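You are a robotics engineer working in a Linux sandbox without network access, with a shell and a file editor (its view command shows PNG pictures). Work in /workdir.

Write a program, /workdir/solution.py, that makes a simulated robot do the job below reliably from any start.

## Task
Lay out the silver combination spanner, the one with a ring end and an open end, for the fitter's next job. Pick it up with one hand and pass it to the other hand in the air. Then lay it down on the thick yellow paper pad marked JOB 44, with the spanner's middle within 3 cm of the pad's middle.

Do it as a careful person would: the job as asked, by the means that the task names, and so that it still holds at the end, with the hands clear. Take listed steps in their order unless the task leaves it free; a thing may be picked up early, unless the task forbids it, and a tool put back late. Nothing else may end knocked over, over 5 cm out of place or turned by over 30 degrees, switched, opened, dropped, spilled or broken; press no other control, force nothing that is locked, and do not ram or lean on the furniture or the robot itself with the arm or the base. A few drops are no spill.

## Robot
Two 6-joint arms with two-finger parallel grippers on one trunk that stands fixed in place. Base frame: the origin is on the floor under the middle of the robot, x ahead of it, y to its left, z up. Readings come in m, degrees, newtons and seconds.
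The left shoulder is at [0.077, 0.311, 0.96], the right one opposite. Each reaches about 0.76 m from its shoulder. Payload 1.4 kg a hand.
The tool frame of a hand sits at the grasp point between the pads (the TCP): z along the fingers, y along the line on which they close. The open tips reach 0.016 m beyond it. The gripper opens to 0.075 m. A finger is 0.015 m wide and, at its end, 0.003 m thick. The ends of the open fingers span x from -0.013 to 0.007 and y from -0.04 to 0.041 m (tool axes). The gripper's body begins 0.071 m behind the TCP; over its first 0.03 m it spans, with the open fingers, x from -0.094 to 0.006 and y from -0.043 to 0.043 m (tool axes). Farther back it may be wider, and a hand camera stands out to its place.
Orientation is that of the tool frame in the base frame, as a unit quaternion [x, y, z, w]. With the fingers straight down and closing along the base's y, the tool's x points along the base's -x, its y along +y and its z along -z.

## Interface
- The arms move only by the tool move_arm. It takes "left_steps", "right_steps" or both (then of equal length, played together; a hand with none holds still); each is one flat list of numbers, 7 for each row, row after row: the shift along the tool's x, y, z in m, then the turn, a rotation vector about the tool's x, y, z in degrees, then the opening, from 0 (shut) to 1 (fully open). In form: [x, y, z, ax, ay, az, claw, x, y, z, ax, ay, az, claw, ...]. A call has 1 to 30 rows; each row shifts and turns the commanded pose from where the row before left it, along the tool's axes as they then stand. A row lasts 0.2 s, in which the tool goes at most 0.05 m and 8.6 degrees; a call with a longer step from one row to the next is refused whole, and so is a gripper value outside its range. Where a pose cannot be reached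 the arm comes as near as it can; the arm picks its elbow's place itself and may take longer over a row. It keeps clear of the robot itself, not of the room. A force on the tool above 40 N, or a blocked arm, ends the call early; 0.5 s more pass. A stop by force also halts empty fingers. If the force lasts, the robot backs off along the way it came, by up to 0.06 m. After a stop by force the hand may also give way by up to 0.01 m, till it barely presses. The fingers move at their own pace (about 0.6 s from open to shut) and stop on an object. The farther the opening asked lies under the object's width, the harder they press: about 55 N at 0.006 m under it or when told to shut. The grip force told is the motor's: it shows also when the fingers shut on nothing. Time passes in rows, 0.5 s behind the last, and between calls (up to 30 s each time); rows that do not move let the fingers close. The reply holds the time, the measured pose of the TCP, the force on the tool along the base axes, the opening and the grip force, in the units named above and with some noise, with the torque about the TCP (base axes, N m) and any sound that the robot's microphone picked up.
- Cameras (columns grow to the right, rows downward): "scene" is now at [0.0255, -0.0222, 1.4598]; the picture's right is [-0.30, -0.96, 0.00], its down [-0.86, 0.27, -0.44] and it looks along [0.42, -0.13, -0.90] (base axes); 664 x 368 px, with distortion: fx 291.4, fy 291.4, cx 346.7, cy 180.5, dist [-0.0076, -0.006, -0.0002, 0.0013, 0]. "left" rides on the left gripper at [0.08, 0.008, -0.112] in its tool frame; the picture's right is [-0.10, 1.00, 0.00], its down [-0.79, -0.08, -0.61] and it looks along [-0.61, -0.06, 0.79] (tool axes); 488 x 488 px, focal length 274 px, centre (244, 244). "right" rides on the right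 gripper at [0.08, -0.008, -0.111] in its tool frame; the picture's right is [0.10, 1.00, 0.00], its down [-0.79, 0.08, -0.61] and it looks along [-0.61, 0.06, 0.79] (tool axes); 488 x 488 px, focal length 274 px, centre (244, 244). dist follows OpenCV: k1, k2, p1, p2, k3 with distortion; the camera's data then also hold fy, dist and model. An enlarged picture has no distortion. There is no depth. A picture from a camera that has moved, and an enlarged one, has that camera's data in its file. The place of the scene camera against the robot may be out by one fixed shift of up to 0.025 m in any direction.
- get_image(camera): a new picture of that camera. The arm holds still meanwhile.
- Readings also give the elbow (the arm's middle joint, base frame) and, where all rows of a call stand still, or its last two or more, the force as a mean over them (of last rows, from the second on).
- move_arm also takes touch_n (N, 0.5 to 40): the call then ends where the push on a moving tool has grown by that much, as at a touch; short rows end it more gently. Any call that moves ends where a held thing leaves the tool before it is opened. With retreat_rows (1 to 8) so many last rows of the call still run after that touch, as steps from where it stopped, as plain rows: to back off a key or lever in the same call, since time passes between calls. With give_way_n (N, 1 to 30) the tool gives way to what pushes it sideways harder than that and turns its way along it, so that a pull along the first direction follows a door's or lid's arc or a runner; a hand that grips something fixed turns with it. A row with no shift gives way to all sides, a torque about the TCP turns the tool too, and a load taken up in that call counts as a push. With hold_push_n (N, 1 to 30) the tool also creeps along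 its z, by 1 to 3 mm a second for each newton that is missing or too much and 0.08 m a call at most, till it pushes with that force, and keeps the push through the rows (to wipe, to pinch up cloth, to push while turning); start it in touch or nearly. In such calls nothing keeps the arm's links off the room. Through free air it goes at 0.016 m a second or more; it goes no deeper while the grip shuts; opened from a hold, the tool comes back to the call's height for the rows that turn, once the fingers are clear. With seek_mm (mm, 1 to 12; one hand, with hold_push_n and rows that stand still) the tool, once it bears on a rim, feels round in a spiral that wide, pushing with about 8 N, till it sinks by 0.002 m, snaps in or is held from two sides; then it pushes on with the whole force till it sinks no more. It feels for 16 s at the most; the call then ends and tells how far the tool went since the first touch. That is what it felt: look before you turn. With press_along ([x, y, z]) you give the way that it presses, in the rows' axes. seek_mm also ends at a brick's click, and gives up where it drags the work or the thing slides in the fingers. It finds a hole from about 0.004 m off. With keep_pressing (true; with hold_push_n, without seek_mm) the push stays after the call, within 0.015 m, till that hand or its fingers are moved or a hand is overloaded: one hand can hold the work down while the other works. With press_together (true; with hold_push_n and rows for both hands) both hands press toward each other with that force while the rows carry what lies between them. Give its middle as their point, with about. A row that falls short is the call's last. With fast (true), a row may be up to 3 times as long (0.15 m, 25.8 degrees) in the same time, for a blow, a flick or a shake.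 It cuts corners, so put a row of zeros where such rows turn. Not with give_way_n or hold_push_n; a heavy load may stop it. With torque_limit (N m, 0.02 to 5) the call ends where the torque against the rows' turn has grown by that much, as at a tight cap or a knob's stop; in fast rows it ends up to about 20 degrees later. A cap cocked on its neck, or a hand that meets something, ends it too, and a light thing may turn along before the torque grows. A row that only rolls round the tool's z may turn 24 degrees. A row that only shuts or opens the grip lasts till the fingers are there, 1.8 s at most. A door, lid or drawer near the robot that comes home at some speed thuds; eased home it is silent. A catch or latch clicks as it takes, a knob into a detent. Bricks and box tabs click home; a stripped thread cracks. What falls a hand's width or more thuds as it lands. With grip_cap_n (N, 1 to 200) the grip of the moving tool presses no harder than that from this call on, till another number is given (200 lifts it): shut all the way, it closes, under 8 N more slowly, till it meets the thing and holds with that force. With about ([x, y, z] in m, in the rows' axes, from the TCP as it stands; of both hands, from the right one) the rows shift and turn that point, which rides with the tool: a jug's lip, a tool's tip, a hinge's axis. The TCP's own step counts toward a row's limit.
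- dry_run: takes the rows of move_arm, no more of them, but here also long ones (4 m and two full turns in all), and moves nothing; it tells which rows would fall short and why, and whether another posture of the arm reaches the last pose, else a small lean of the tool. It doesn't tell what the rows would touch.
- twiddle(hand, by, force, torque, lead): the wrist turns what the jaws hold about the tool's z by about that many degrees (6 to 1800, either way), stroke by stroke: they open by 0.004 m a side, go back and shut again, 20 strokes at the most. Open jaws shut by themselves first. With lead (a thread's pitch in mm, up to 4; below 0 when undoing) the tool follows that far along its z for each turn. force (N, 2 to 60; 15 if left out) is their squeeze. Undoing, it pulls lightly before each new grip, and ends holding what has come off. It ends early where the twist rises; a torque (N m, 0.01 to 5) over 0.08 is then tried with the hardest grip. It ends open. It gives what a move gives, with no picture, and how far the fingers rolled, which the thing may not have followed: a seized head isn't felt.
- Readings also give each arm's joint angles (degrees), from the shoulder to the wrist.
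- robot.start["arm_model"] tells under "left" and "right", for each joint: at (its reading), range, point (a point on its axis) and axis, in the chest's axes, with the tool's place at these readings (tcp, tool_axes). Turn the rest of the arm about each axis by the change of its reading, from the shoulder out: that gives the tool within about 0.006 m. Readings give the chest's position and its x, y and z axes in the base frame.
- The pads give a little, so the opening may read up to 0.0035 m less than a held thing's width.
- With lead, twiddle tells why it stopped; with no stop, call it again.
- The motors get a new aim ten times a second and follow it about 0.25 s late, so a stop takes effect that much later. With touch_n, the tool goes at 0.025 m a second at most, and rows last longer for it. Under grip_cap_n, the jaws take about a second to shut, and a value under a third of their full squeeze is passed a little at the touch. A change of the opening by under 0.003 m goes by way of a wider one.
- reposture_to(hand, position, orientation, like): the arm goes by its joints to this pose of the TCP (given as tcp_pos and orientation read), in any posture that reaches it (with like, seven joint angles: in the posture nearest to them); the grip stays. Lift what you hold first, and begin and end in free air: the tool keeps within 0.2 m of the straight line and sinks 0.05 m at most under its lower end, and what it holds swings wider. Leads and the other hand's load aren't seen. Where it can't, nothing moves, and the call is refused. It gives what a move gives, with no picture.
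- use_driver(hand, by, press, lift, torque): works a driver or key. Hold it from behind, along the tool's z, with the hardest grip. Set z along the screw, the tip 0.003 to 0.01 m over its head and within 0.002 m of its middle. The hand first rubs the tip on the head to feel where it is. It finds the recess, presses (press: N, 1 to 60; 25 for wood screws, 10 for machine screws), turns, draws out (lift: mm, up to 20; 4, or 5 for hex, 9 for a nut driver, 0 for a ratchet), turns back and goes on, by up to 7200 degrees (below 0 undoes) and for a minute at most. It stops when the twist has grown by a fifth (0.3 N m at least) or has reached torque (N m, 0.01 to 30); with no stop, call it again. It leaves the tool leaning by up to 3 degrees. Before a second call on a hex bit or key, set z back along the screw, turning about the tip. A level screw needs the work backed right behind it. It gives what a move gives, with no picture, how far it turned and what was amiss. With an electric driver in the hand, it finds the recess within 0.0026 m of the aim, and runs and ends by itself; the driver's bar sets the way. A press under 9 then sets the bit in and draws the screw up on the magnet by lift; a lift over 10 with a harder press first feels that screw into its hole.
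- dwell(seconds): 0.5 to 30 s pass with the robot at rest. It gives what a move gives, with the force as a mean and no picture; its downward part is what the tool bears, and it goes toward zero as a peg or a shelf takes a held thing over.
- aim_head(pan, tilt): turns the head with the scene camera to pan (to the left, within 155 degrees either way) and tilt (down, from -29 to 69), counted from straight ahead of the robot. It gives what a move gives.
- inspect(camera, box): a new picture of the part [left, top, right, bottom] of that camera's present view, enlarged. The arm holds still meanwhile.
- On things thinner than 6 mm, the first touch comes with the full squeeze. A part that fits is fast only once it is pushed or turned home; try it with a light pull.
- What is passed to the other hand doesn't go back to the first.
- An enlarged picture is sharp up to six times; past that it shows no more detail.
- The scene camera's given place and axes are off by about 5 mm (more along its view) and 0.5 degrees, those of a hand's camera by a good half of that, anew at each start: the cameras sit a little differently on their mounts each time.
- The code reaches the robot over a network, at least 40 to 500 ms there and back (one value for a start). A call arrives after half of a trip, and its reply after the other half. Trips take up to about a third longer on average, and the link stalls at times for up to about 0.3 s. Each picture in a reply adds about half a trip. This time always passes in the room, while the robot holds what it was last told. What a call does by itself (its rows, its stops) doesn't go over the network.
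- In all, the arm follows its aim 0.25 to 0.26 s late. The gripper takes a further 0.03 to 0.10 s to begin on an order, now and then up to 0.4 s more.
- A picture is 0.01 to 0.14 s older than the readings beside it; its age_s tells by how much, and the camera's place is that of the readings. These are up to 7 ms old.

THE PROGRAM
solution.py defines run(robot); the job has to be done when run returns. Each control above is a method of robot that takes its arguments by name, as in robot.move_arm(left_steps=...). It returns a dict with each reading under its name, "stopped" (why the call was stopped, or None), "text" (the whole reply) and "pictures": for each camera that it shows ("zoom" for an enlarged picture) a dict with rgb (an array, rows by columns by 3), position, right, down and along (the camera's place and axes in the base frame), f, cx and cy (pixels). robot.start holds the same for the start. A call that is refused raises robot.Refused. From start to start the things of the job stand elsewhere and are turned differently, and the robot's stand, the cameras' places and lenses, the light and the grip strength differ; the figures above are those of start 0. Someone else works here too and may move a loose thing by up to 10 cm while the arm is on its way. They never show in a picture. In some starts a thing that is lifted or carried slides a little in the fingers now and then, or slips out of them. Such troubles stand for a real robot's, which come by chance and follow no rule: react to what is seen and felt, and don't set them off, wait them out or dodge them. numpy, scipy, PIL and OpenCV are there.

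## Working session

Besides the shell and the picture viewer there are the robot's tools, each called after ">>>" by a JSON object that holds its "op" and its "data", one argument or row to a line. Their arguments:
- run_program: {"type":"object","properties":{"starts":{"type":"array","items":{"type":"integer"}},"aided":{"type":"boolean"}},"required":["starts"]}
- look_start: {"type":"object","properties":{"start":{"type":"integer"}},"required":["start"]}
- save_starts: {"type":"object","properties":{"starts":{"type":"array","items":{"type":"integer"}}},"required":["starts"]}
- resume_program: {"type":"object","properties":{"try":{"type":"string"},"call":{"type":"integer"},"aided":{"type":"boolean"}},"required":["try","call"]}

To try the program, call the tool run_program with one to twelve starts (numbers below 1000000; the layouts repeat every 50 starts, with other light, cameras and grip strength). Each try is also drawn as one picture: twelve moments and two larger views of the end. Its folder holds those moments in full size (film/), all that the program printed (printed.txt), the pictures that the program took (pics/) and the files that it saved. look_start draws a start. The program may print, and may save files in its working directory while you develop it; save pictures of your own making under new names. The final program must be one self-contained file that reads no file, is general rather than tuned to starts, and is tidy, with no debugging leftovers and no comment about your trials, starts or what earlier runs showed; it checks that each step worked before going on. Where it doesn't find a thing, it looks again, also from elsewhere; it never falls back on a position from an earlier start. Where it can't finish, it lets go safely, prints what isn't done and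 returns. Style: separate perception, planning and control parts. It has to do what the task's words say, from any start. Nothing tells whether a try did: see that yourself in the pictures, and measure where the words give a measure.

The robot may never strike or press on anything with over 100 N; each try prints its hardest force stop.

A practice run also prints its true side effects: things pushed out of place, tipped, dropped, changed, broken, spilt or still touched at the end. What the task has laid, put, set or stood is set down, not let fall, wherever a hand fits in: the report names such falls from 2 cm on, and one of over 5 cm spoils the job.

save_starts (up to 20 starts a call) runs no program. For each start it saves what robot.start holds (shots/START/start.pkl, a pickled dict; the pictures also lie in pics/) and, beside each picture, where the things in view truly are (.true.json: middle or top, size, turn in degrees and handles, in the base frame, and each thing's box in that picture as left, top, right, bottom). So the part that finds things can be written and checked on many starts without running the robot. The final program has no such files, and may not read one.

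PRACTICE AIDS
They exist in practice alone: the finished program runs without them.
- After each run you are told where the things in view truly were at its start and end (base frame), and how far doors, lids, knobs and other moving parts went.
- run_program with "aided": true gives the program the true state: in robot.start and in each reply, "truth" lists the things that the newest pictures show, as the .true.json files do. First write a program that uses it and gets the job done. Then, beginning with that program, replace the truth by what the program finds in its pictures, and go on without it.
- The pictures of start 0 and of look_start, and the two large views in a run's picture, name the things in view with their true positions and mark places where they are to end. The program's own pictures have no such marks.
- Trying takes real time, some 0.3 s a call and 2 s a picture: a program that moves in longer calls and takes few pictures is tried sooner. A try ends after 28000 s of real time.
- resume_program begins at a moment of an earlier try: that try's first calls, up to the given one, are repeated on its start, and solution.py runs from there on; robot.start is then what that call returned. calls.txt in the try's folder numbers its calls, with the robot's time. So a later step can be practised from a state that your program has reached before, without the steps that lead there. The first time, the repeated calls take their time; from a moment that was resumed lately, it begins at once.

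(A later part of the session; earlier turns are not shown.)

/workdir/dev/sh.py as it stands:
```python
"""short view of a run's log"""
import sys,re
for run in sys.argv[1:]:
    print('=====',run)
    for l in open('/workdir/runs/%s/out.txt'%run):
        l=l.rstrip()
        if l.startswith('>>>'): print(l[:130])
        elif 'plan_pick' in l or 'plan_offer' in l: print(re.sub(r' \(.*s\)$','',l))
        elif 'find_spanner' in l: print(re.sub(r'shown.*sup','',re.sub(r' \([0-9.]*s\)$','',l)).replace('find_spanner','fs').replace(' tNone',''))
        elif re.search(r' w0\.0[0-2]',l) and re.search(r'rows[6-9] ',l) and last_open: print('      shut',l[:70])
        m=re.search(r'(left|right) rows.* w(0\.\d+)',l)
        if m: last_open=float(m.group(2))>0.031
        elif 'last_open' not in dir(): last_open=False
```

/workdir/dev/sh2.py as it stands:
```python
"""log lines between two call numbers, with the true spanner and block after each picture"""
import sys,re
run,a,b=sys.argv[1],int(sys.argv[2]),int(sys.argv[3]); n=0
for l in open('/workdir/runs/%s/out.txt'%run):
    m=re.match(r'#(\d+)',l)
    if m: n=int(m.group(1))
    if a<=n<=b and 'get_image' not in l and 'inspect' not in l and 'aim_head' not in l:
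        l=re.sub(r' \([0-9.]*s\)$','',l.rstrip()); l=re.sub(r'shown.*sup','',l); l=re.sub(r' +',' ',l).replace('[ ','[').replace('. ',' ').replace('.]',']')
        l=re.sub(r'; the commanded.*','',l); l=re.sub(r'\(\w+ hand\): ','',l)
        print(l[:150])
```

```bash
cd /workdir && python3 dev/sh2.py 017_start19 8 62 | grep -v "find_pad\|find_cork 4[0-9][0-9] [^|]*$" | awk '!/rows(19|20|18|21|22) .*w0.07/' | head -64; echo; python3 dev/sh.py 017_start10 017_start28 | cut -c1-140 | grep -v "^Trace\|scenario"
```

```text
#8 t27.1 left rows6 [0.623 0.166 0.833] w0.0411 F [-10 0 0] [3 69 0 39 60 66 100]
 track_spanner [0.63 0.098 0.794] y-91.1 t-0.0 up1.00 | true [0.63 0.1 0.792] y-90 t2
#10 t29.0 left rows3 [0.629 0.171 0.819] w0.0411 F [-1 1 1] [2 72 0 37 59 66 100]
#11 t30.4 left rows4 [0.632 0.171 0.806] w0.0411 F [-7 -1 2] [2 75 0 35 59 64 100]
#12 t31.6 left rows3 [0.635 0.171 0.806] w0.0411 F [-4 -0 6] [2 77 0 31 60 64 99]
#13 t32.8 left rows2 [0.634 0.17 0.806] w0.0411 F [11 1 4] [2 76 0 32 60 64 99]
#14 t33.8 left rows2 [0.634 0.171 0.806] w0.0411 F [4 0 5] [2 75 0 34 58 64 100]
#15 t36.2 left rows7 [0.63 0.177 0.789] w0.0177 F [6 -0 2] [2 76 0 35 58 67 100]
#16 t38.0 left rows6 [0.615 0.18 0.822] w0.0177 F [2 -0 -3] [2 70 0 39 63 68 100]
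#17 t39.2 left rows3 [0.613 0.18 0.833] w0.0177 F [1 0 -2] [2 69 0 38 65 68 100]
 track_spanner [0.621 0.099 0.836] y-84.0 t-0.2 up1.00 | true [0.62 0.099 0.834] y-83 t3
 plan_lay [0.623 0.096 0.807] y-90.0 t-0.0 up0.98 tcp [0.623 0.178 0.803]
#19 t41.3 left rows3 [0.621 0.18 0.841] w0.0177 F [10 -0 -2] [2 69 0 37 63 68 94]
#20 t42.5 left rows3 [0.622 0.179 0.829] w0.0177 F [4 0 -0] [2 68 0 40 59 68 94]
#21 t43.5 left rows2 [0.624 0.178 0.826] w0.0177 F [-6 -0 -0] [2 68 0 42 57 67 93]
#22 t44.9 left rows4 [0.627 0.179 0.813] w0.0177 F [1 0 -0] [2 69 0 44 53 67 93]
#23 t45.9 left rows2 [0.626 0.179 0.805] w0.0177 F [1 0 1] [2 70 0 44 52 67 93]
#24 t46.9 left rows2 [0.626 0.179 0.8 ] w0.0177 F [-1 -0 2] [2 70 0 45 51 67 93]
#25 t47.9 left rows2 [0.626 0.179 0.793] w0.0177 F [1 -0 1] [2 70 0 45 50 67 93]
#26 t48.9 left rows2 [0.627 0.178 0.792] w0.0177 F [1 -1 1] [2 71 0 45 50 67 93]
#27 t49.8 left rows2 [0.628 0.177 0.79 ] w0.0177 F [-5 -1 2] [2 71 0 45 49 66 93]
#28 t51.5 left rows2 [0.628 0.176 0.786] w0.0297 F [-6 -1 1] [2 72 0 44 49 66 93]
#29 t54.0 left rows9 [0.619 0.176 0.852] w0.0297 F [2 1 -2] [2 67 0 39 62 66 93]
#30 t55.2 left rows3 [0.619 0.177 0.867] w0.0297 F [0 -1 -2] [2 66 0 37 64 66 93]
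 find_spanner [0.635 0.106 0.815] y-86.9 t-2.1 up1.00 whole1 h0.80 r0.94 s0.79 | true [0.626 0.095 0.792] y-88 t2
 plan_pick place -0.077 f1 p26 r10.0 sk0 rest0
 find_spanner [0.623 0.088 0.795] y-89.4 t-1.4 up1.00 whole1 h0.76 r0.90 s1.00 | true [0.626 0.095 0.792] y-88 t2
 find_cork 424 [0.631 0.092 0.79 ] | true [0.634 0.097 0.775] y-93 t0
 plan_pick place -0.077 f1 p26 r10.0 sk0 rest0
#36 t87.0 left rows6 [0.618 0.161 0.838] w0.0413 F [-1 -1 1] [3 69 0 39 60 65 94]
 track_spanner [0.626 0.093 0.795] y-88.8 t-0.0 up1.00 | true [0.626 0.095 0.792] y-88 t2
#38 t89.2 left rows3 [0.622 0.163 0.824] w0.0413 F [-2 -0 2] [3 70 0 39 58 65 94]
#39 t90.8 left rows5 [0.622 0.169 0.794] w0.0413 F [-8 -1 1] [2 74 0 37 57 65 94]
#40 t91.8 left rows2 [0.624 0.169 0.798] w0.0413 F [-7 0 1] [2 74 0 36 58 64 94]
#41 t94.6 left rows7 [0.624 0.168 0.798] w0.0183 F [6 0 0] [2 75 0 36 58 64 94]
#42 t96.4 left rows6 [0.613 0.171 0.826] w0.0183 F [1 -1 -2] [2 72 0 36 64 64 93]
#43 t97.6 left rows3 [0.61 0.171 0.844] w0.0183 F [8 -1 -2] [2 68 0 39 63 64 93]
 plan_take place 0.010 f-1 p26 r0.0 sk0 rest0
 plan_offer [0.55 -0.04 0.84] y-90.0 t0.0 up1.00
#44 t100.6 left rows12 [0.554 0.045 0.835] w0.0000 F [-10 1 -0] [16 63 0 50 59 65 108] stopped in row 12 the held thing left the tool
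>>> Setback: the left arm's move ended early: stopped in row 12 the held thing left the tool
#45 t102.2 left rows2 [0.554 0.045 0.835] w0.0150 F [-0 0 0] [16 63 0 50 59 65 108]
#46 t103.6 left rows4 [0.553 0.045 0.855] w0.0150 F [1 -1 -2] [16 63 0 45 65 65 108]
 find_spanner [0.592 0.041 0.788] y-84.8 t-5.5 up1.00 whole1 h0.78 r0.89 s0.75 | true [0.584 0.03 0.764] y-88 t1
 plan_pick place -0.077 f1 p26 r2.5 sk0 rest1
 find_spanner [0.581 0.022 0.77 ] y-88.9 t-3.6 up1.00 whole1 h0.86 r0.83 s1.00 | true [0.584 0.03 0.764] y-88 t1
 find_cork 343 [0.633 0.082 0.79 ] | true [0.639 0.096 0.775] y-98 t0
 plan_pick place -0.077 f1 p20 r12.5 sk0 rest1
#52 t132.4 left rows7 [0.57 0.098 0.797] w0.0419 F [6 -1 -1] [12 56 0 71 36 73 104]
 track_spanner None | true [0.527 0.1 0.764] y-87 t1
>>> Setback: the spanner is not under the hand.
#54 t135.5 left rows7 [0.57 0.1 0.855] w0.0419 F [-1 -1 -2] [12 51 0 67 46 73 104]
 find_spanner [0.537 0.111 0.784] y-84.7 t-5.3 up1.00 whole1 h0.75 r0.89 s0.78 | true [0.527 0.1 0.764] y-87 t1
 plan_pick place -0.077 f1 p26 r0.0 sk0 rest1
 find_spanner [0.525 0.093 0.769] y-88.4 t-2.9 up1.00 whole1 h0.87 r0.69 s1.00 | true [0.527 0.1 0.764] y-87 t1
 find_cork 468 [0.641 0.093 0.79 ] | true [0.639 0.096 0.775] y-98 t0
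 plan_pick place -0.077 f1 p26 r0.0 sk0 rest1
#60 t166.4 left rows7 [0.527 0.173 0.811] w0.0420 F [-0 0 2] [2 53 0 76 49 64 94]
 track_spanner [0.526 0.097 0.769] y-88.0 t-0.0 up1.00 | true [0.527 0.1 0.764] y-87 t1
#62 t168.2 left rows2 [0.527 0.177 0.808] w0.0420 F [-4 -1 0] [1 53 0 76 49 64 93]

===== 017_start10
    fs [0.635 0.101 0.805] y-86.9 t-2.6 up-1.00 whole1  h0.73 r0.92 s0.86 | true [0.63  0.1   0.792] y-90 t2
    plan_pick place -0.077 f1 p26 r10.0 sk0 rest0
    fs [0.627 0.099 0.792] y-90.3 t-4.3 up1.00 whole1  h0.83 r0.90 s1.00 | true [0.63  0.1   0.792] y-90 t2
    plan_pick place -0.077 f1 p26 r7.5 sk8 rest0
      shut #13 t38.0 left rows7 [0.628 0.178 0.79 ] w0.0181 F [0. 0. 1.] [ 1. 74.
>>> Setback: rehearsed drop.
    fs [0.63  0.02  0.801] y-83.3 t-14.8 up0.97 whole1  h0.82 r0.74 s0.76 | true [0.628 0.02  0.785] y-83 t15
    plan_pick place -0.077 f1 p26 r7.5 sk0 rest1
    fs [0.625 0.02  0.785] y-84.1 t-14.2 up0.97 whole1  h0.77 r0.89 s0.99 | true [0.628 0.02  0.785] y-83 t15
    plan_pick place -0.077 f1 p26 r12.5 sk0 rest1
      shut #32 t93.7 left rows7 [0.622 0.097 0.805] w0.0192 F [ 2. -1.  3.] [ 14.
    plan_offer [ 0.55 -0.04  0.84] y-90.0 t0.0 up1.00
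    fs [ 0.542 -0.033  0.824] y-89.8 t-6.1 up0.99 whole1  h0.64 r0.83 s0.99 | true [ 0.547 -0.036  0.817] y-89 t13
      shut #42 t115.9 right rows8 [ 0.542 -0.038  0.825] w0.0131 F [-5. -2.  0.] 
===== 017_start28
    fs [0.636 0.138 0.796] y-89.3 t-1.5 up1.00 whole1  h0.79 r0.93 s0.76 | true [0.63  0.15  0.792] y-90 t2
    plan_pick place -0.077 f1 p26 r10.0 sk8 rest0
    fs [0.627 0.148 0.784] y-90.5 t-6.8 up0.99 whole1  h0.86 r0.95 s1.00 | true [0.63  0.15  0.792] y-90 t2
    plan_pick place -0.077 f1 p20 r12.5 sk0 rest0
      shut #13 t39.0 left rows7 [0.63  0.224 0.785] w0.0178 F [1. 0. 0.] [-2. 78.
>>> Setback: rehearsed drop.
    fs [0.564 0.168 0.766] y-86.6 t-2.7 up1.00 whole1  h0.78 r0.90 s0.75 | true [0.558 0.18  0.764] y-87 t1
    plan_pick place -0.077 f1 p20 r0.0 sk0 rest1
    fs [0.554 0.181 0.76 ] y-88.9 t-4.3 up1.00 whole1  h0.84 r0.96 s1.00 | true [0.558 0.18  0.764] y-87 t1
    plan_pick place -0.077 f1 p20 r0.0 sk0 rest1
      shut #31 t89.0 left rows7 [0.549 0.257 0.77 ] w0.0179 F [-6. -0.  6.] [-7. 
    plan_offer [ 0.53 -0.04  0.84] y-90.0 t-0.0 up1.00
    fs [ 0.527 -0.039  0.836] y-91.3 t-5.9 up0.99 whole1  h0.69 r0.87 s0.96 | true [ 0.528 -0.037  0.826] y-90 t3
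      shut #41 t112.2 right rows8 [ 0.527 -0.048  0.839] w0.0131 F [-2. -2.  1.] 
```

```bash
cd /workdir; ls; ls dev dev/src runs | head -100; wc -l dev/src/*; cat dev/build.sh
```

```text
dev
out.txt
pics
runs
shots
solution.py
start0
dev:
build.sh
e1.py
e2.py
e3.py
e4.py
e5.py
kin.py
lib.py
list.py
m0.png
m12.png
m18.png
m24.png
m6.png
mkdrop.py
mont.py
r1.py
r2.py
r3.py
rect.py
replay.py
s1.py
sh.py
sh2.py
src
src_v014
t1.py
t10.py
t11.py
t12.py
t13.py
t14.py
t15.py
t16.py
t17.py
t2.py
t3.py
t4.py
t5.py
t6.py
t7.py
t8.py
t9.py
v.png
v2.png

dev/src:
a_geometry.py
b_perception.py
c_planning.py
d_control.py
x_drop.py
z_dev.py

runs:
004_start0
005_start0
006_start0
007_start0
008_start1
008_start10
008_start2
008_start3
008_start4
008_start5
008_start6
008_start7
008_start8
008_start9
009_start1
009_start10
009_start3
009_start4
010_start5
011_start0
011_start1
011_start2
011_start3
011_start4
011_start6
012_start10
012_start11
012_start12
012_start13
012_start4
012_start7
012_start8
012_start9
013_start14
013_start15
013_start16
013_start17
013_start18
013_start19
013_start20
013_start21
014_start22
014_start23
014_start24
   74 dev/src/a_geometry.py
  350 dev/src/b_perception.py
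  327 dev/src/c_planning.py
  462 dev/src/d_control.py
   31 dev/src/x_drop.py
   50 dev/src/z_dev.py
 1294 total
#!/bin/bash
cd /workdir/dev/src
if [ "$1" = final ]; then cat a_geometry.py b_perception.py c_planning.py d_control.py > /workdir/solution.py
else cat a_geometry.py b_perception.py c_planning.py d_control.py z_dev.py $1 > /workdir/solution.py; fi
```

```bash
cd /workdir; cat dev/src/a_geometry.py; cat dev/src/c_planning.py
```

```text
"""Lay the combination spanner out on the yellow job pad, passing it from the left hand to the right.

The file has four parts: geometry, perception, planning and control. Lengths are in metres, angles in
degrees and places in the robot's base frame unless something else is said.
"""
import collections
import functools
import itertools

import cv2
import numpy as np
from scipy.spatial.transform import Rotation

# ======================================================================================================
# Geometry
# ======================================================================================================

X, Y, UP = np.eye(3)
FINGERS_DOWN = np.diag([-1.0, 1.0, -1.0])


def unit(vector):
    return np.asarray(vector, float) / np.linalg.norm(vector, axis=-1, keepdims=True)


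def turn(axis, angle):
    """The rotation matrix for an angle about a unit axis."""
    return cv2.Rodrigues(axis * np.radians(angle))[0]


def heading(angle):
    return turn(UP, angle) @ X


def bearing(vector):
    return np.degrees(np.arctan2(vector[1], vector[0]))


def level_distance(first, second):
    return np.linalg.norm((first - second)[..., :2], axis=-1)


class Pose:
    """A frame: its origin p, and the matrix R whose columns are its axes."""

    def __init__(self, p, R):
        self.p = np.array(p, float)
        self.R = np.array(R, float)

    def __matmul__(self, other):
        return Pose(self.at(other.p), self.R @ other.R)

    def inverse(self):
        return Pose(-self.p @ self.R, self.R.T)

    def at(self, local):
        return self.p + np.asarray(local) @ self.R.T

    def shifted(self, shift):
        return Pose(self.p + shift, self.R)

    def stepped(self, step):
        """The pose after a step (shift, rotation vector) along its own axes."""
        return self @ Pose(step[:3], Rotation.from_rotvec(step[3:], degrees=True).as_matrix())

    def step_to(self, other):
        relative = self.inverse() @ other
        return np.r_[relative.p, Rotation.from_matrix(relative.R).as_rotvec(degrees=True)]

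    def is_near(self, other, distance, angle):
        step = self.step_to(other)
        return np.linalg.norm(step[:3]) < distance and np.linalg.norm(step[3:]) < angle


# ======================================================================================================
# Planning
# ======================================================================================================

FINGER_CORNER = np.array([-0.003, 0.0, 0.016])      # the fingers' lowest point when the hand leans, in tool axes
BODY_CORNERS = np.array([[-0.094, -0.043, -0.071], [-0.094, 0.043, -0.071]])
HAND_CAMERA = np.array([0.08, 0.0, -0.112])
PARKED = {"left": Pose([0.27, 0.47, 0.98], FINGERS_DOWN), "right": Pose([0.27, -0.45, 0.98], FINGERS_DOWN)}
CARRY_HEIGHT = BLOCK_TOP + 0.05
SEARCH_ABOVE, LOOK_ABOVE, TAKE_LOOK_ABOVE = 0.14, 0.085, 0.055
READY_ABOVE, HOVER_ABOVE, TOUCH_FROM = 0.032, 0.05, 0.023


class ArmModel:
    """An arm's kinematics: a turn about the vertical, three joints in an upright plane, wrist yaw and roll."""

    JOINTS = [0, 1, 3, 4, 5, 6]                     # the readings' third joint is rigid
    SQUARE = np.array([0.0, 0.0, 90.0, 90.0, 90.0, 0.0])

    def __init__(self, start, side):
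        model = start["arm_model"][side]
        chest = Pose(start["chest position"], np.transpose(start["chest axes"]))
        self.at, self.range = np.array(model["at"])[self.JOINTS], np.array(model["range"])[self.JOINTS]
        self.points = chest.at(model["point"])[self.JOINTS]
        self.axes = unit(np.array(model["axis"])[self.JOINTS] @ chest.R.T)
        self.tool = chest @ Pose(model["tcp"], Rotation.from_matrix(np.transpose(model["tool_axes"])).as_matrix())
        points, axes, tool = self.chain(self.SQUARE)
        wrist = np.r_[points[5, :2], points[4, 2]]
        self.signs = np.sign([axes[0, 2], axes[4, 0], axes[5, 2]])
        self.base, self.wrist = points[0], tool.inverse().at(wrist)
        self.shoulder, self.upper, self.fore, self.link = (
            complex(link[0], link[2]) for link in np.diff(np.vstack([points[:4], wrist]), axis=0))

    def chain(self, angles):
        """Each joint's point and axis, and the tool's pose."""
        moved, points, axes = Pose(np.zeros(3), np.eye(3)), [], []
        for point, axis, change in zip(self.points, self.axes, angles - self.at):
            points.append(moved.at(point))
            axes.append(moved.R @ axis)
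            rotation = turn(axis, change)
            moved = moved @ Pose(point - rotation @ point, rotation)
        return np.array(points), np.array(axes), moved @ self.tool

    def forward(self, angles):
        return self.chain(angles)[2]

    def inverse(self, tool):
        """The joint angles for a tool pose, limits aside, or None where the arm is too short."""
        wrist = tool.at(self.wrist) - self.base
        azimuth = np.arctan2(wrist[1], wrist[0])
        cos, sin = np.cos(azimuth), np.sin(azimuth)
        hand = np.array([[cos, sin, 0], [-sin, cos, 0], [0, 0, 1]]) @ tool.R @ FINGERS_DOWN
        pitch, roll = np.arctan2(hand[0, 2], hand[2, 2]), np.arctan2(hand[1, 0], hand[1, 1])
        yaw = -np.arcsin(np.clip(hand[1, 2], -1, 1))
        span = complex(np.hypot(*wrist[:2]), wrist[2]) - self.shoulder - self.link * np.exp(-1j * pitch)
        upper, fore = abs(self.upper), abs(self.fore)
        bend = (abs(span) ** 2 - upper ** 2 - fore ** 2) / (2 * upper * fore)
        if abs(bend) > 1:
            return None
        bend = np.arccos(bend)
        lift = np.angle(self.upper) - np.angle(span / (upper + fore * np.exp(-1j * bend)))
        elbow = bend + np.angle(self.fore / self.upper)
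        return self.SQUARE + np.degrees([self.signs[0] * azimuth, lift, elbow, pitch - lift - elbow,
                                         self.signs[1] * yaw, self.signs[2] * roll])

    def strain(self, *tools):
        """How awkward the worst of these poses is: 0 if easy, infinite at a joint's limit or a straight elbow."""
        worst = 0.0
        for tool in tools:
            angles = self.inverse(tool)
            if angles is None:
                return np.inf
            margin = np.minimum(angles - self.range[:, 0], self.range[:, 1] - angles).min()
            if margin < 2 or angles[2] < 22:
                return np.inf
            worst = max(worst, (max(8 - margin, 0) / 4) ** 2 + (max(40 - angles[2], 0) / 10) ** 2)
        return worst

    def toward_shoulder(self, point):
        return unit((self.base - point) * [1, 1, 0])


class Grasp:
    """A way to hold the spanner across its width, from above.

    place: where along the spanner; facing: 1 if the hand's camera is on the side of the open end, else -1;
    pitch: how far the fingers lean that way; roll: their lean about the spanner; skew: their turn about the
    vertical; depth: how far their tips reach under the spanner's middle plane; resting: whether the tips stop
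    on what the spanner lies on.
    """

    def __init__(self, place, facing, pitch, roll=0.0, skew=0.0, depth=0.012, resting=False):
        self.place, self.facing, self.pitch, self.roll, self.skew = place, facing, pitch, roll, skew
        self.depth, self.resting = depth, resting
        self.on_end = place in (RING_AT, HEAD_AT)
        self.leaves_room = place == RING_AT and facing > 0 and pitch >= 20      # for the other hand to take over

    def width(self):
        return {RING_AT: 0.0195, HEAD_AT: 0.0285}.get(self.place, 2 * np.interp(self.place, *SHANK.T) + 0.001)

    @property
    def opening(self):
        return self.width + 0.022

    def lean(self):
        return turn(UP, self.skew) @ turn(X, self.roll) @ np.diag([self.facing, self.facing, 1.0])

    def attitude(self):
        return self.lean @ np.diag([1.0, -1.0, -1.0]) @ turn(Y, self.pitch)

    def tool(self, spanner, above=0.0):
        """The tool's pose for this grasp, or so far above it."""
        ahead = 0.006 if self.on_end and not self.resting else 0.0
        tips = self.place * X + self.lean @ [ahead, 0, above - self.depth]
        return upright(spanner) @ Pose(tips - self.attitude @ FINGER_CORNER, self.attitude)

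    def clears_end(self):
        """Whether the fingers' sloping backs stay off the spanner's end behind them."""
        room = self.facing * self.place + (0.069 if self.facing > 0 else 0.061)
        rise = (0.004 if self.resting else self.depth + 0.003) + (0.0045 if self.facing > 0 else 0.0027)
        return self.on_end or room > rise * np.tan(np.radians(43 + self.pitch))

    def bite(self):
        """How much of the spanner's side the higher fingertip covers while the lower one rests on the surface."""
        top = {RING_AT: 0.009, HEAD_AT: 0.0054}.get(self.place, 0.0045)
        return top - self.width * np.sin(np.radians(np.hypot(self.roll, 4)))

    def settled(self, held):
        """The spanner's pose in the tool frame, once the fingers have centred it and turned it square to them."""
        along = held.R[:, 0] if self.on_end else unit(held.R[:, 0] * [1, 0, 1])
        face = unit(np.cross(along, Y))
        face *= np.sign(face @ held.R[:, 2])
        return Pose(held.at(self.place * X) * [1, 0, 1] - self.place * along,
                    np.column_stack([along, np.cross(face, along), face]))


def upright(spanner):
    """The spanner's frame with z upward, whichever face lies on top."""
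    return spanner if spanner.R[2, 2] > 0 else Pose(spanner.p, spanner.R * [1, -1, -1])


def tilt_of(spanner):
    return np.degrees(np.arcsin(spanner.R[2, 0]))


def steadied(spanner, least_tilt):
    """The pose without roll, and without a tilt that is small enough to be the camera's own."""
    along = spanner.R[:, 0] if abs(tilt_of(spanner)) > least_tilt else unit(spanner.R[:, 0] * [1, 1, 0])
    across = unit(np.cross(UP, along)) * np.sign(spanner.R[2, 2])
    return Pose(spanner.p, np.column_stack([along, across, np.cross(along, across)]))


def crowding(tool, opening, points):
    """A cost that grows as the gripper's outside comes close to the points, or reaches past them."""
    x, y, z = tool.inverse().at(points).T
    back = FINGER_CORNER[2] - z
    gaps = np.max([-back, x - 0.007, 0.73 * (-0.003 - x - 0.93 * np.minimum(back, 0.1)),
                   np.abs(y) - opening / 2 - 0.003 - 0.25 * back], axis=0)
    return (max(0.012 - gaps.min(initial=np.inf), 0) / 0.004) ** 2


def lowness(tool, level):
    """A cost that grows as the gripper's body comes down toward this level."""
    return (max(level + 0.02 - tool.at(BODY_CORNERS)[:, 2].min(), 0) / 0.012) ** 2


def distance_from(spanner, points):
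    """The least level distance between the spanner's axis and the points."""
    along, across = ((points - spanner.p)[:, :2] @ upright(spanner).R[:2, :2]).T
    return np.hypot(np.maximum(np.abs(along) - 0.08, 0), across).min(initial=np.inf)


def cheapest(options, further_cost=lambda choice: 0.0):
    """The cheapest choice among (cost, choice) pairs, or None. Further costs are reckoned only where they matter."""
    least, best = np.inf, None
    for cost, choice in sorted(options, key=lambda option: option[0]):
        if cost >= least:
            break
        cost += further_cost(choice)
        if cost < least:
            least, best = cost, choice
    return best


def plan_pick(model, spanner, cork, to_pass, failed, facing_now=0):
    """Choose a grasp on the lying spanner: by the ring if it is to be passed on, else near its middle."""
    def cork_distance(point):
        return level_distance(cork, point).min(initial=1.0)

    def options():
        for place in (RING_AT, HEAD_AT, *np.arange(-4, 5) * 0.01):
            point = spanner.at(place * X)
            raised = point[2] > BENCH_TOP + np.interp(cork_distance(spanner.p), (0, 0.06), (0.015, 0.03))
            on_cork = raised and cork_distance(point) < 0.012
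            base = 1.5 * sum(abs(place - grasp.place) < 0.015 for grasp in failed) + 25 * abs(place)
            for facing, pitch, roll, skew in itertools.product((1, -1), (26, 20, 14, 7, 0), np.arange(-10, 11) * 2.5,
                                                               (0, -8, 8, -16, 16)):
                grasp = Grasp(place, facing, pitch, roll, skew, resting=on_cork or not raised)
                if not grasp.clears_end():
                    continue
                cost = base + (26 - pitch) / 15 + (roll / 15) ** 2 + abs(skew) / (7 if grasp.on_end else 5)
                cost += (0.004 / max(grasp.bite(), 0.0005)) ** 2 if grasp.resting else 0.0
                cost += 6 * (to_pass and not grasp.leaves_room) + 4 * (facing == -facing_now)
                yield cost + 1.5 * (facing * place > 0.05), (grasp, on_cork)

    def further_cost(choice):
        grasp, on_cork = choice
        cost = model.strain(grasp.tool(spanner), grasp.tool(spanner, READY_ABOVE))
        if np.isinf(cost):
            return cost
        touching = grasp.tool(spanner, 0.008 if grasp.resting else 0.0)
        beside = cork[:0] if on_cork else cork
        return cost + lowness(touching, BLOCK_TOP) + crowding(touching, grasp.opening, beside)

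    best = cheapest(options(), further_cost)
    return best and best[0]


def plan_look(model, spanner, grasp, above):
    """A reachable pose, as like the grasp's as may be, from which the hand's camera sees the whole spanner."""
    def options():
        pitch = max(grasp.pitch, 14)
        for roll, skew in itertools.product(np.arange(-14, 15) * 2.5, (0, -8, 8)):
            over = Grasp(-grasp.facing * 0.0019 * (pitch - 16), grasp.facing, pitch, roll, grasp.skew + skew, depth=0)
            pose = over.tool(spanner, above)
            for inward in (0, 0.02, 0.04, 0.06):
                yield (((roll - grasp.roll) / 10) ** 2 + abs(skew) / 8 + inward / 0.015,
                       pose.shifted(inward * model.toward_shoulder(pose.p)))

    return cheapest(options(), model.strain)


def plan_take(spanner, giver):
    """The taking hand's grasp: as near the middle as leaves room between the two hands' cameras."""
    def options():
        for place, pitch in itertools.product(np.arange(0, 7) * 0.005, (22, 26, 30)):
            grasp = Grasp(place, -1, pitch, depth=0.01)
            gap = (grasp.tool(spanner).at(HAND_CAMERA) - giver.at(HAND_CAMERA)) @ spanner.R[:, 0]
            if grasp.clears_end() and gap > 0.028:
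                yield 30 * place + abs(pitch - 26) / 8 + (max(0.044 - gap, 0) / 0.005) ** 2, grasp

    return cheapest(options())


def plan_offer(giver_model, taker_model, held, depths, things):
    """The giving hand's pose for the pass: the spanner level over bare bench, at one of the `depths` ahead of the
    robot, with its open end toward the taker. `held` is its pose in the giver's tool frame."""
    def options():
        for x, y, yaw, roll in itertools.product(depths, np.arange(-7, 4) * 0.02, (-90, -100, -80), (0, -4, 4, -8, 8)):
            spanner = Pose([x, y, CARRY_HEIGHT], turn(UP, yaw) @ turn(X, roll))
            nearness = max(0.05 - distance_from(spanner, things), 0) / 0.04
            yield nearness + (roll / 6) ** 2 + abs(yaw + 90) / 40 + abs(y) * 3, spanner

    def strain(spanner):
        takes = [take.tool(spanner.stepped([0, 0, 0, 0, 0, astray])) for astray in (-4, 4)]
        return (giver_model.strain(spanner @ held.inverse())
                + taker_model.strain(*takes, take.tool(spanner, TAKE_LOOK_ABOVE)))

    take = plan_take(Pose(np.zeros(3), np.eye(3)), held.inverse())
    best = take and cheapest(options(), strain)
    return best and best @ held.inverse()


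def landing(spanner):
    """Where the spanner's middle comes to rest when it is let go: if rolled, it slides off the lower finger."""
    across = unit(np.cross(UP, spanner.R[:, 0]))
    return spanner.p - 0.022 * across * (upright(spanner).R[:, 2] @ across)


def plan_lay(model, held, target, obstacles, yaws, wrist_roll):
    """The tool's pose from which the spanner lands on `target` at one of the yaws, the fingertips at that height.

    Far out, the hand gains reach by rolling the spanner, tilting its free end down and stopping a little short.
    The wrist is to roll little from where it now stands.
    """
    def tool_for(way):
        roll, tilt, short, yaw = way
        middle = target + short * model.toward_shoulder(target)
        spanner = Pose(middle, turn(UP, yaw) @ turn(X, roll) @ turn(Y, tilt * np.sign(held.R[0, 0])))
        tool = spanner.shifted(middle - landing(spanner)) @ held.inverse()
        return tool.shifted(UP * (target[2] - tool.at(FINGER_CORNER + np.outer([1, -1], 0.008 * Y))[:, 2].min()))

    def further_cost(way):
        tool = tool_for(way)
        cost = model.strain(tool, tool.shifted(TOUCH_FROM * UP))
        if np.isinf(cost):
            return cost
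        cost += abs(model.inverse(tool)[5] - wrist_roll) / 50 + 4 * lowness(tool, target[2] + 0.004)
        return cost + crowding(tool, 0.03, obstacles) + max(0.022 - distance_from(tool @ held, obstacles), 0) * 500

    ways = itertools.product(np.arange(-12, 13) * 4, (0, 5, 10), (0, 0.006, 0.012, 0.018), yaws)
    best = cheapest((((way[0] / 12) ** 2 + (way[1] / 5) ** 2 + (way[2] / 0.007) ** 2, way) for way in ways),
                    further_cost)
    return best and tool_for(best)


def plan_rise(model, tool, height):
    """The pose so much higher, drawn in toward the shoulder as far as the arm's reach demands."""
    return cheapest(((inward / 0.02, tool.shifted(height * UP + inward * model.toward_shoulder(tool.p)))
                     for inward in np.arange(0, 17) * 0.005), model.strain)


def straight_path(start, end, stride):
    """Poses along the straight line, at most `stride` and 6 degrees apart."""
    step = start.step_to(end)
    count = int(max(np.linalg.norm(step[:3]) / stride, np.linalg.norm(step[3:]) / 6)) + 1
    return [start.stepped(step * share) for share in np.arange(1, count + 1) / count]


def joint_path(model, start, first, end, stride):
    """Poses along an even turn of the joints from the angles `first`, never sagging under the straight line."""
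    last, poses = model.inverse(end), [start]
    for share in np.linspace(0, 1, 11)[1:-1]:
        pose = model.forward(first + (last - first) * share)
        sag = start.p[2] + (end.p[2] - start.p[2]) * share - pose.p[2]
        poses.append(sag > 0.003 and plan_rise(model, pose, sag) or pose.shifted(max(sag, 0) * UP))
    poses.append(end)
    steps = np.array([a.step_to(b) for a, b in zip(poses, poses[1:])])
    rows = np.r_[0, np.cumsum(np.maximum(np.linalg.norm(steps[:, :3], axis=1) / stride,
                                         np.linalg.norm(steps[:, 3:], axis=1) / 6) + 1e-6)]
    marks = np.interp(np.linspace(0, rows[-1], int(rows[-1]) + 2)[1:-1], rows, np.arange(len(poses)))
    return [poses[int(mark)].stepped(steps[int(mark)] * (mark % 1)) for mark in marks] + [end]
```

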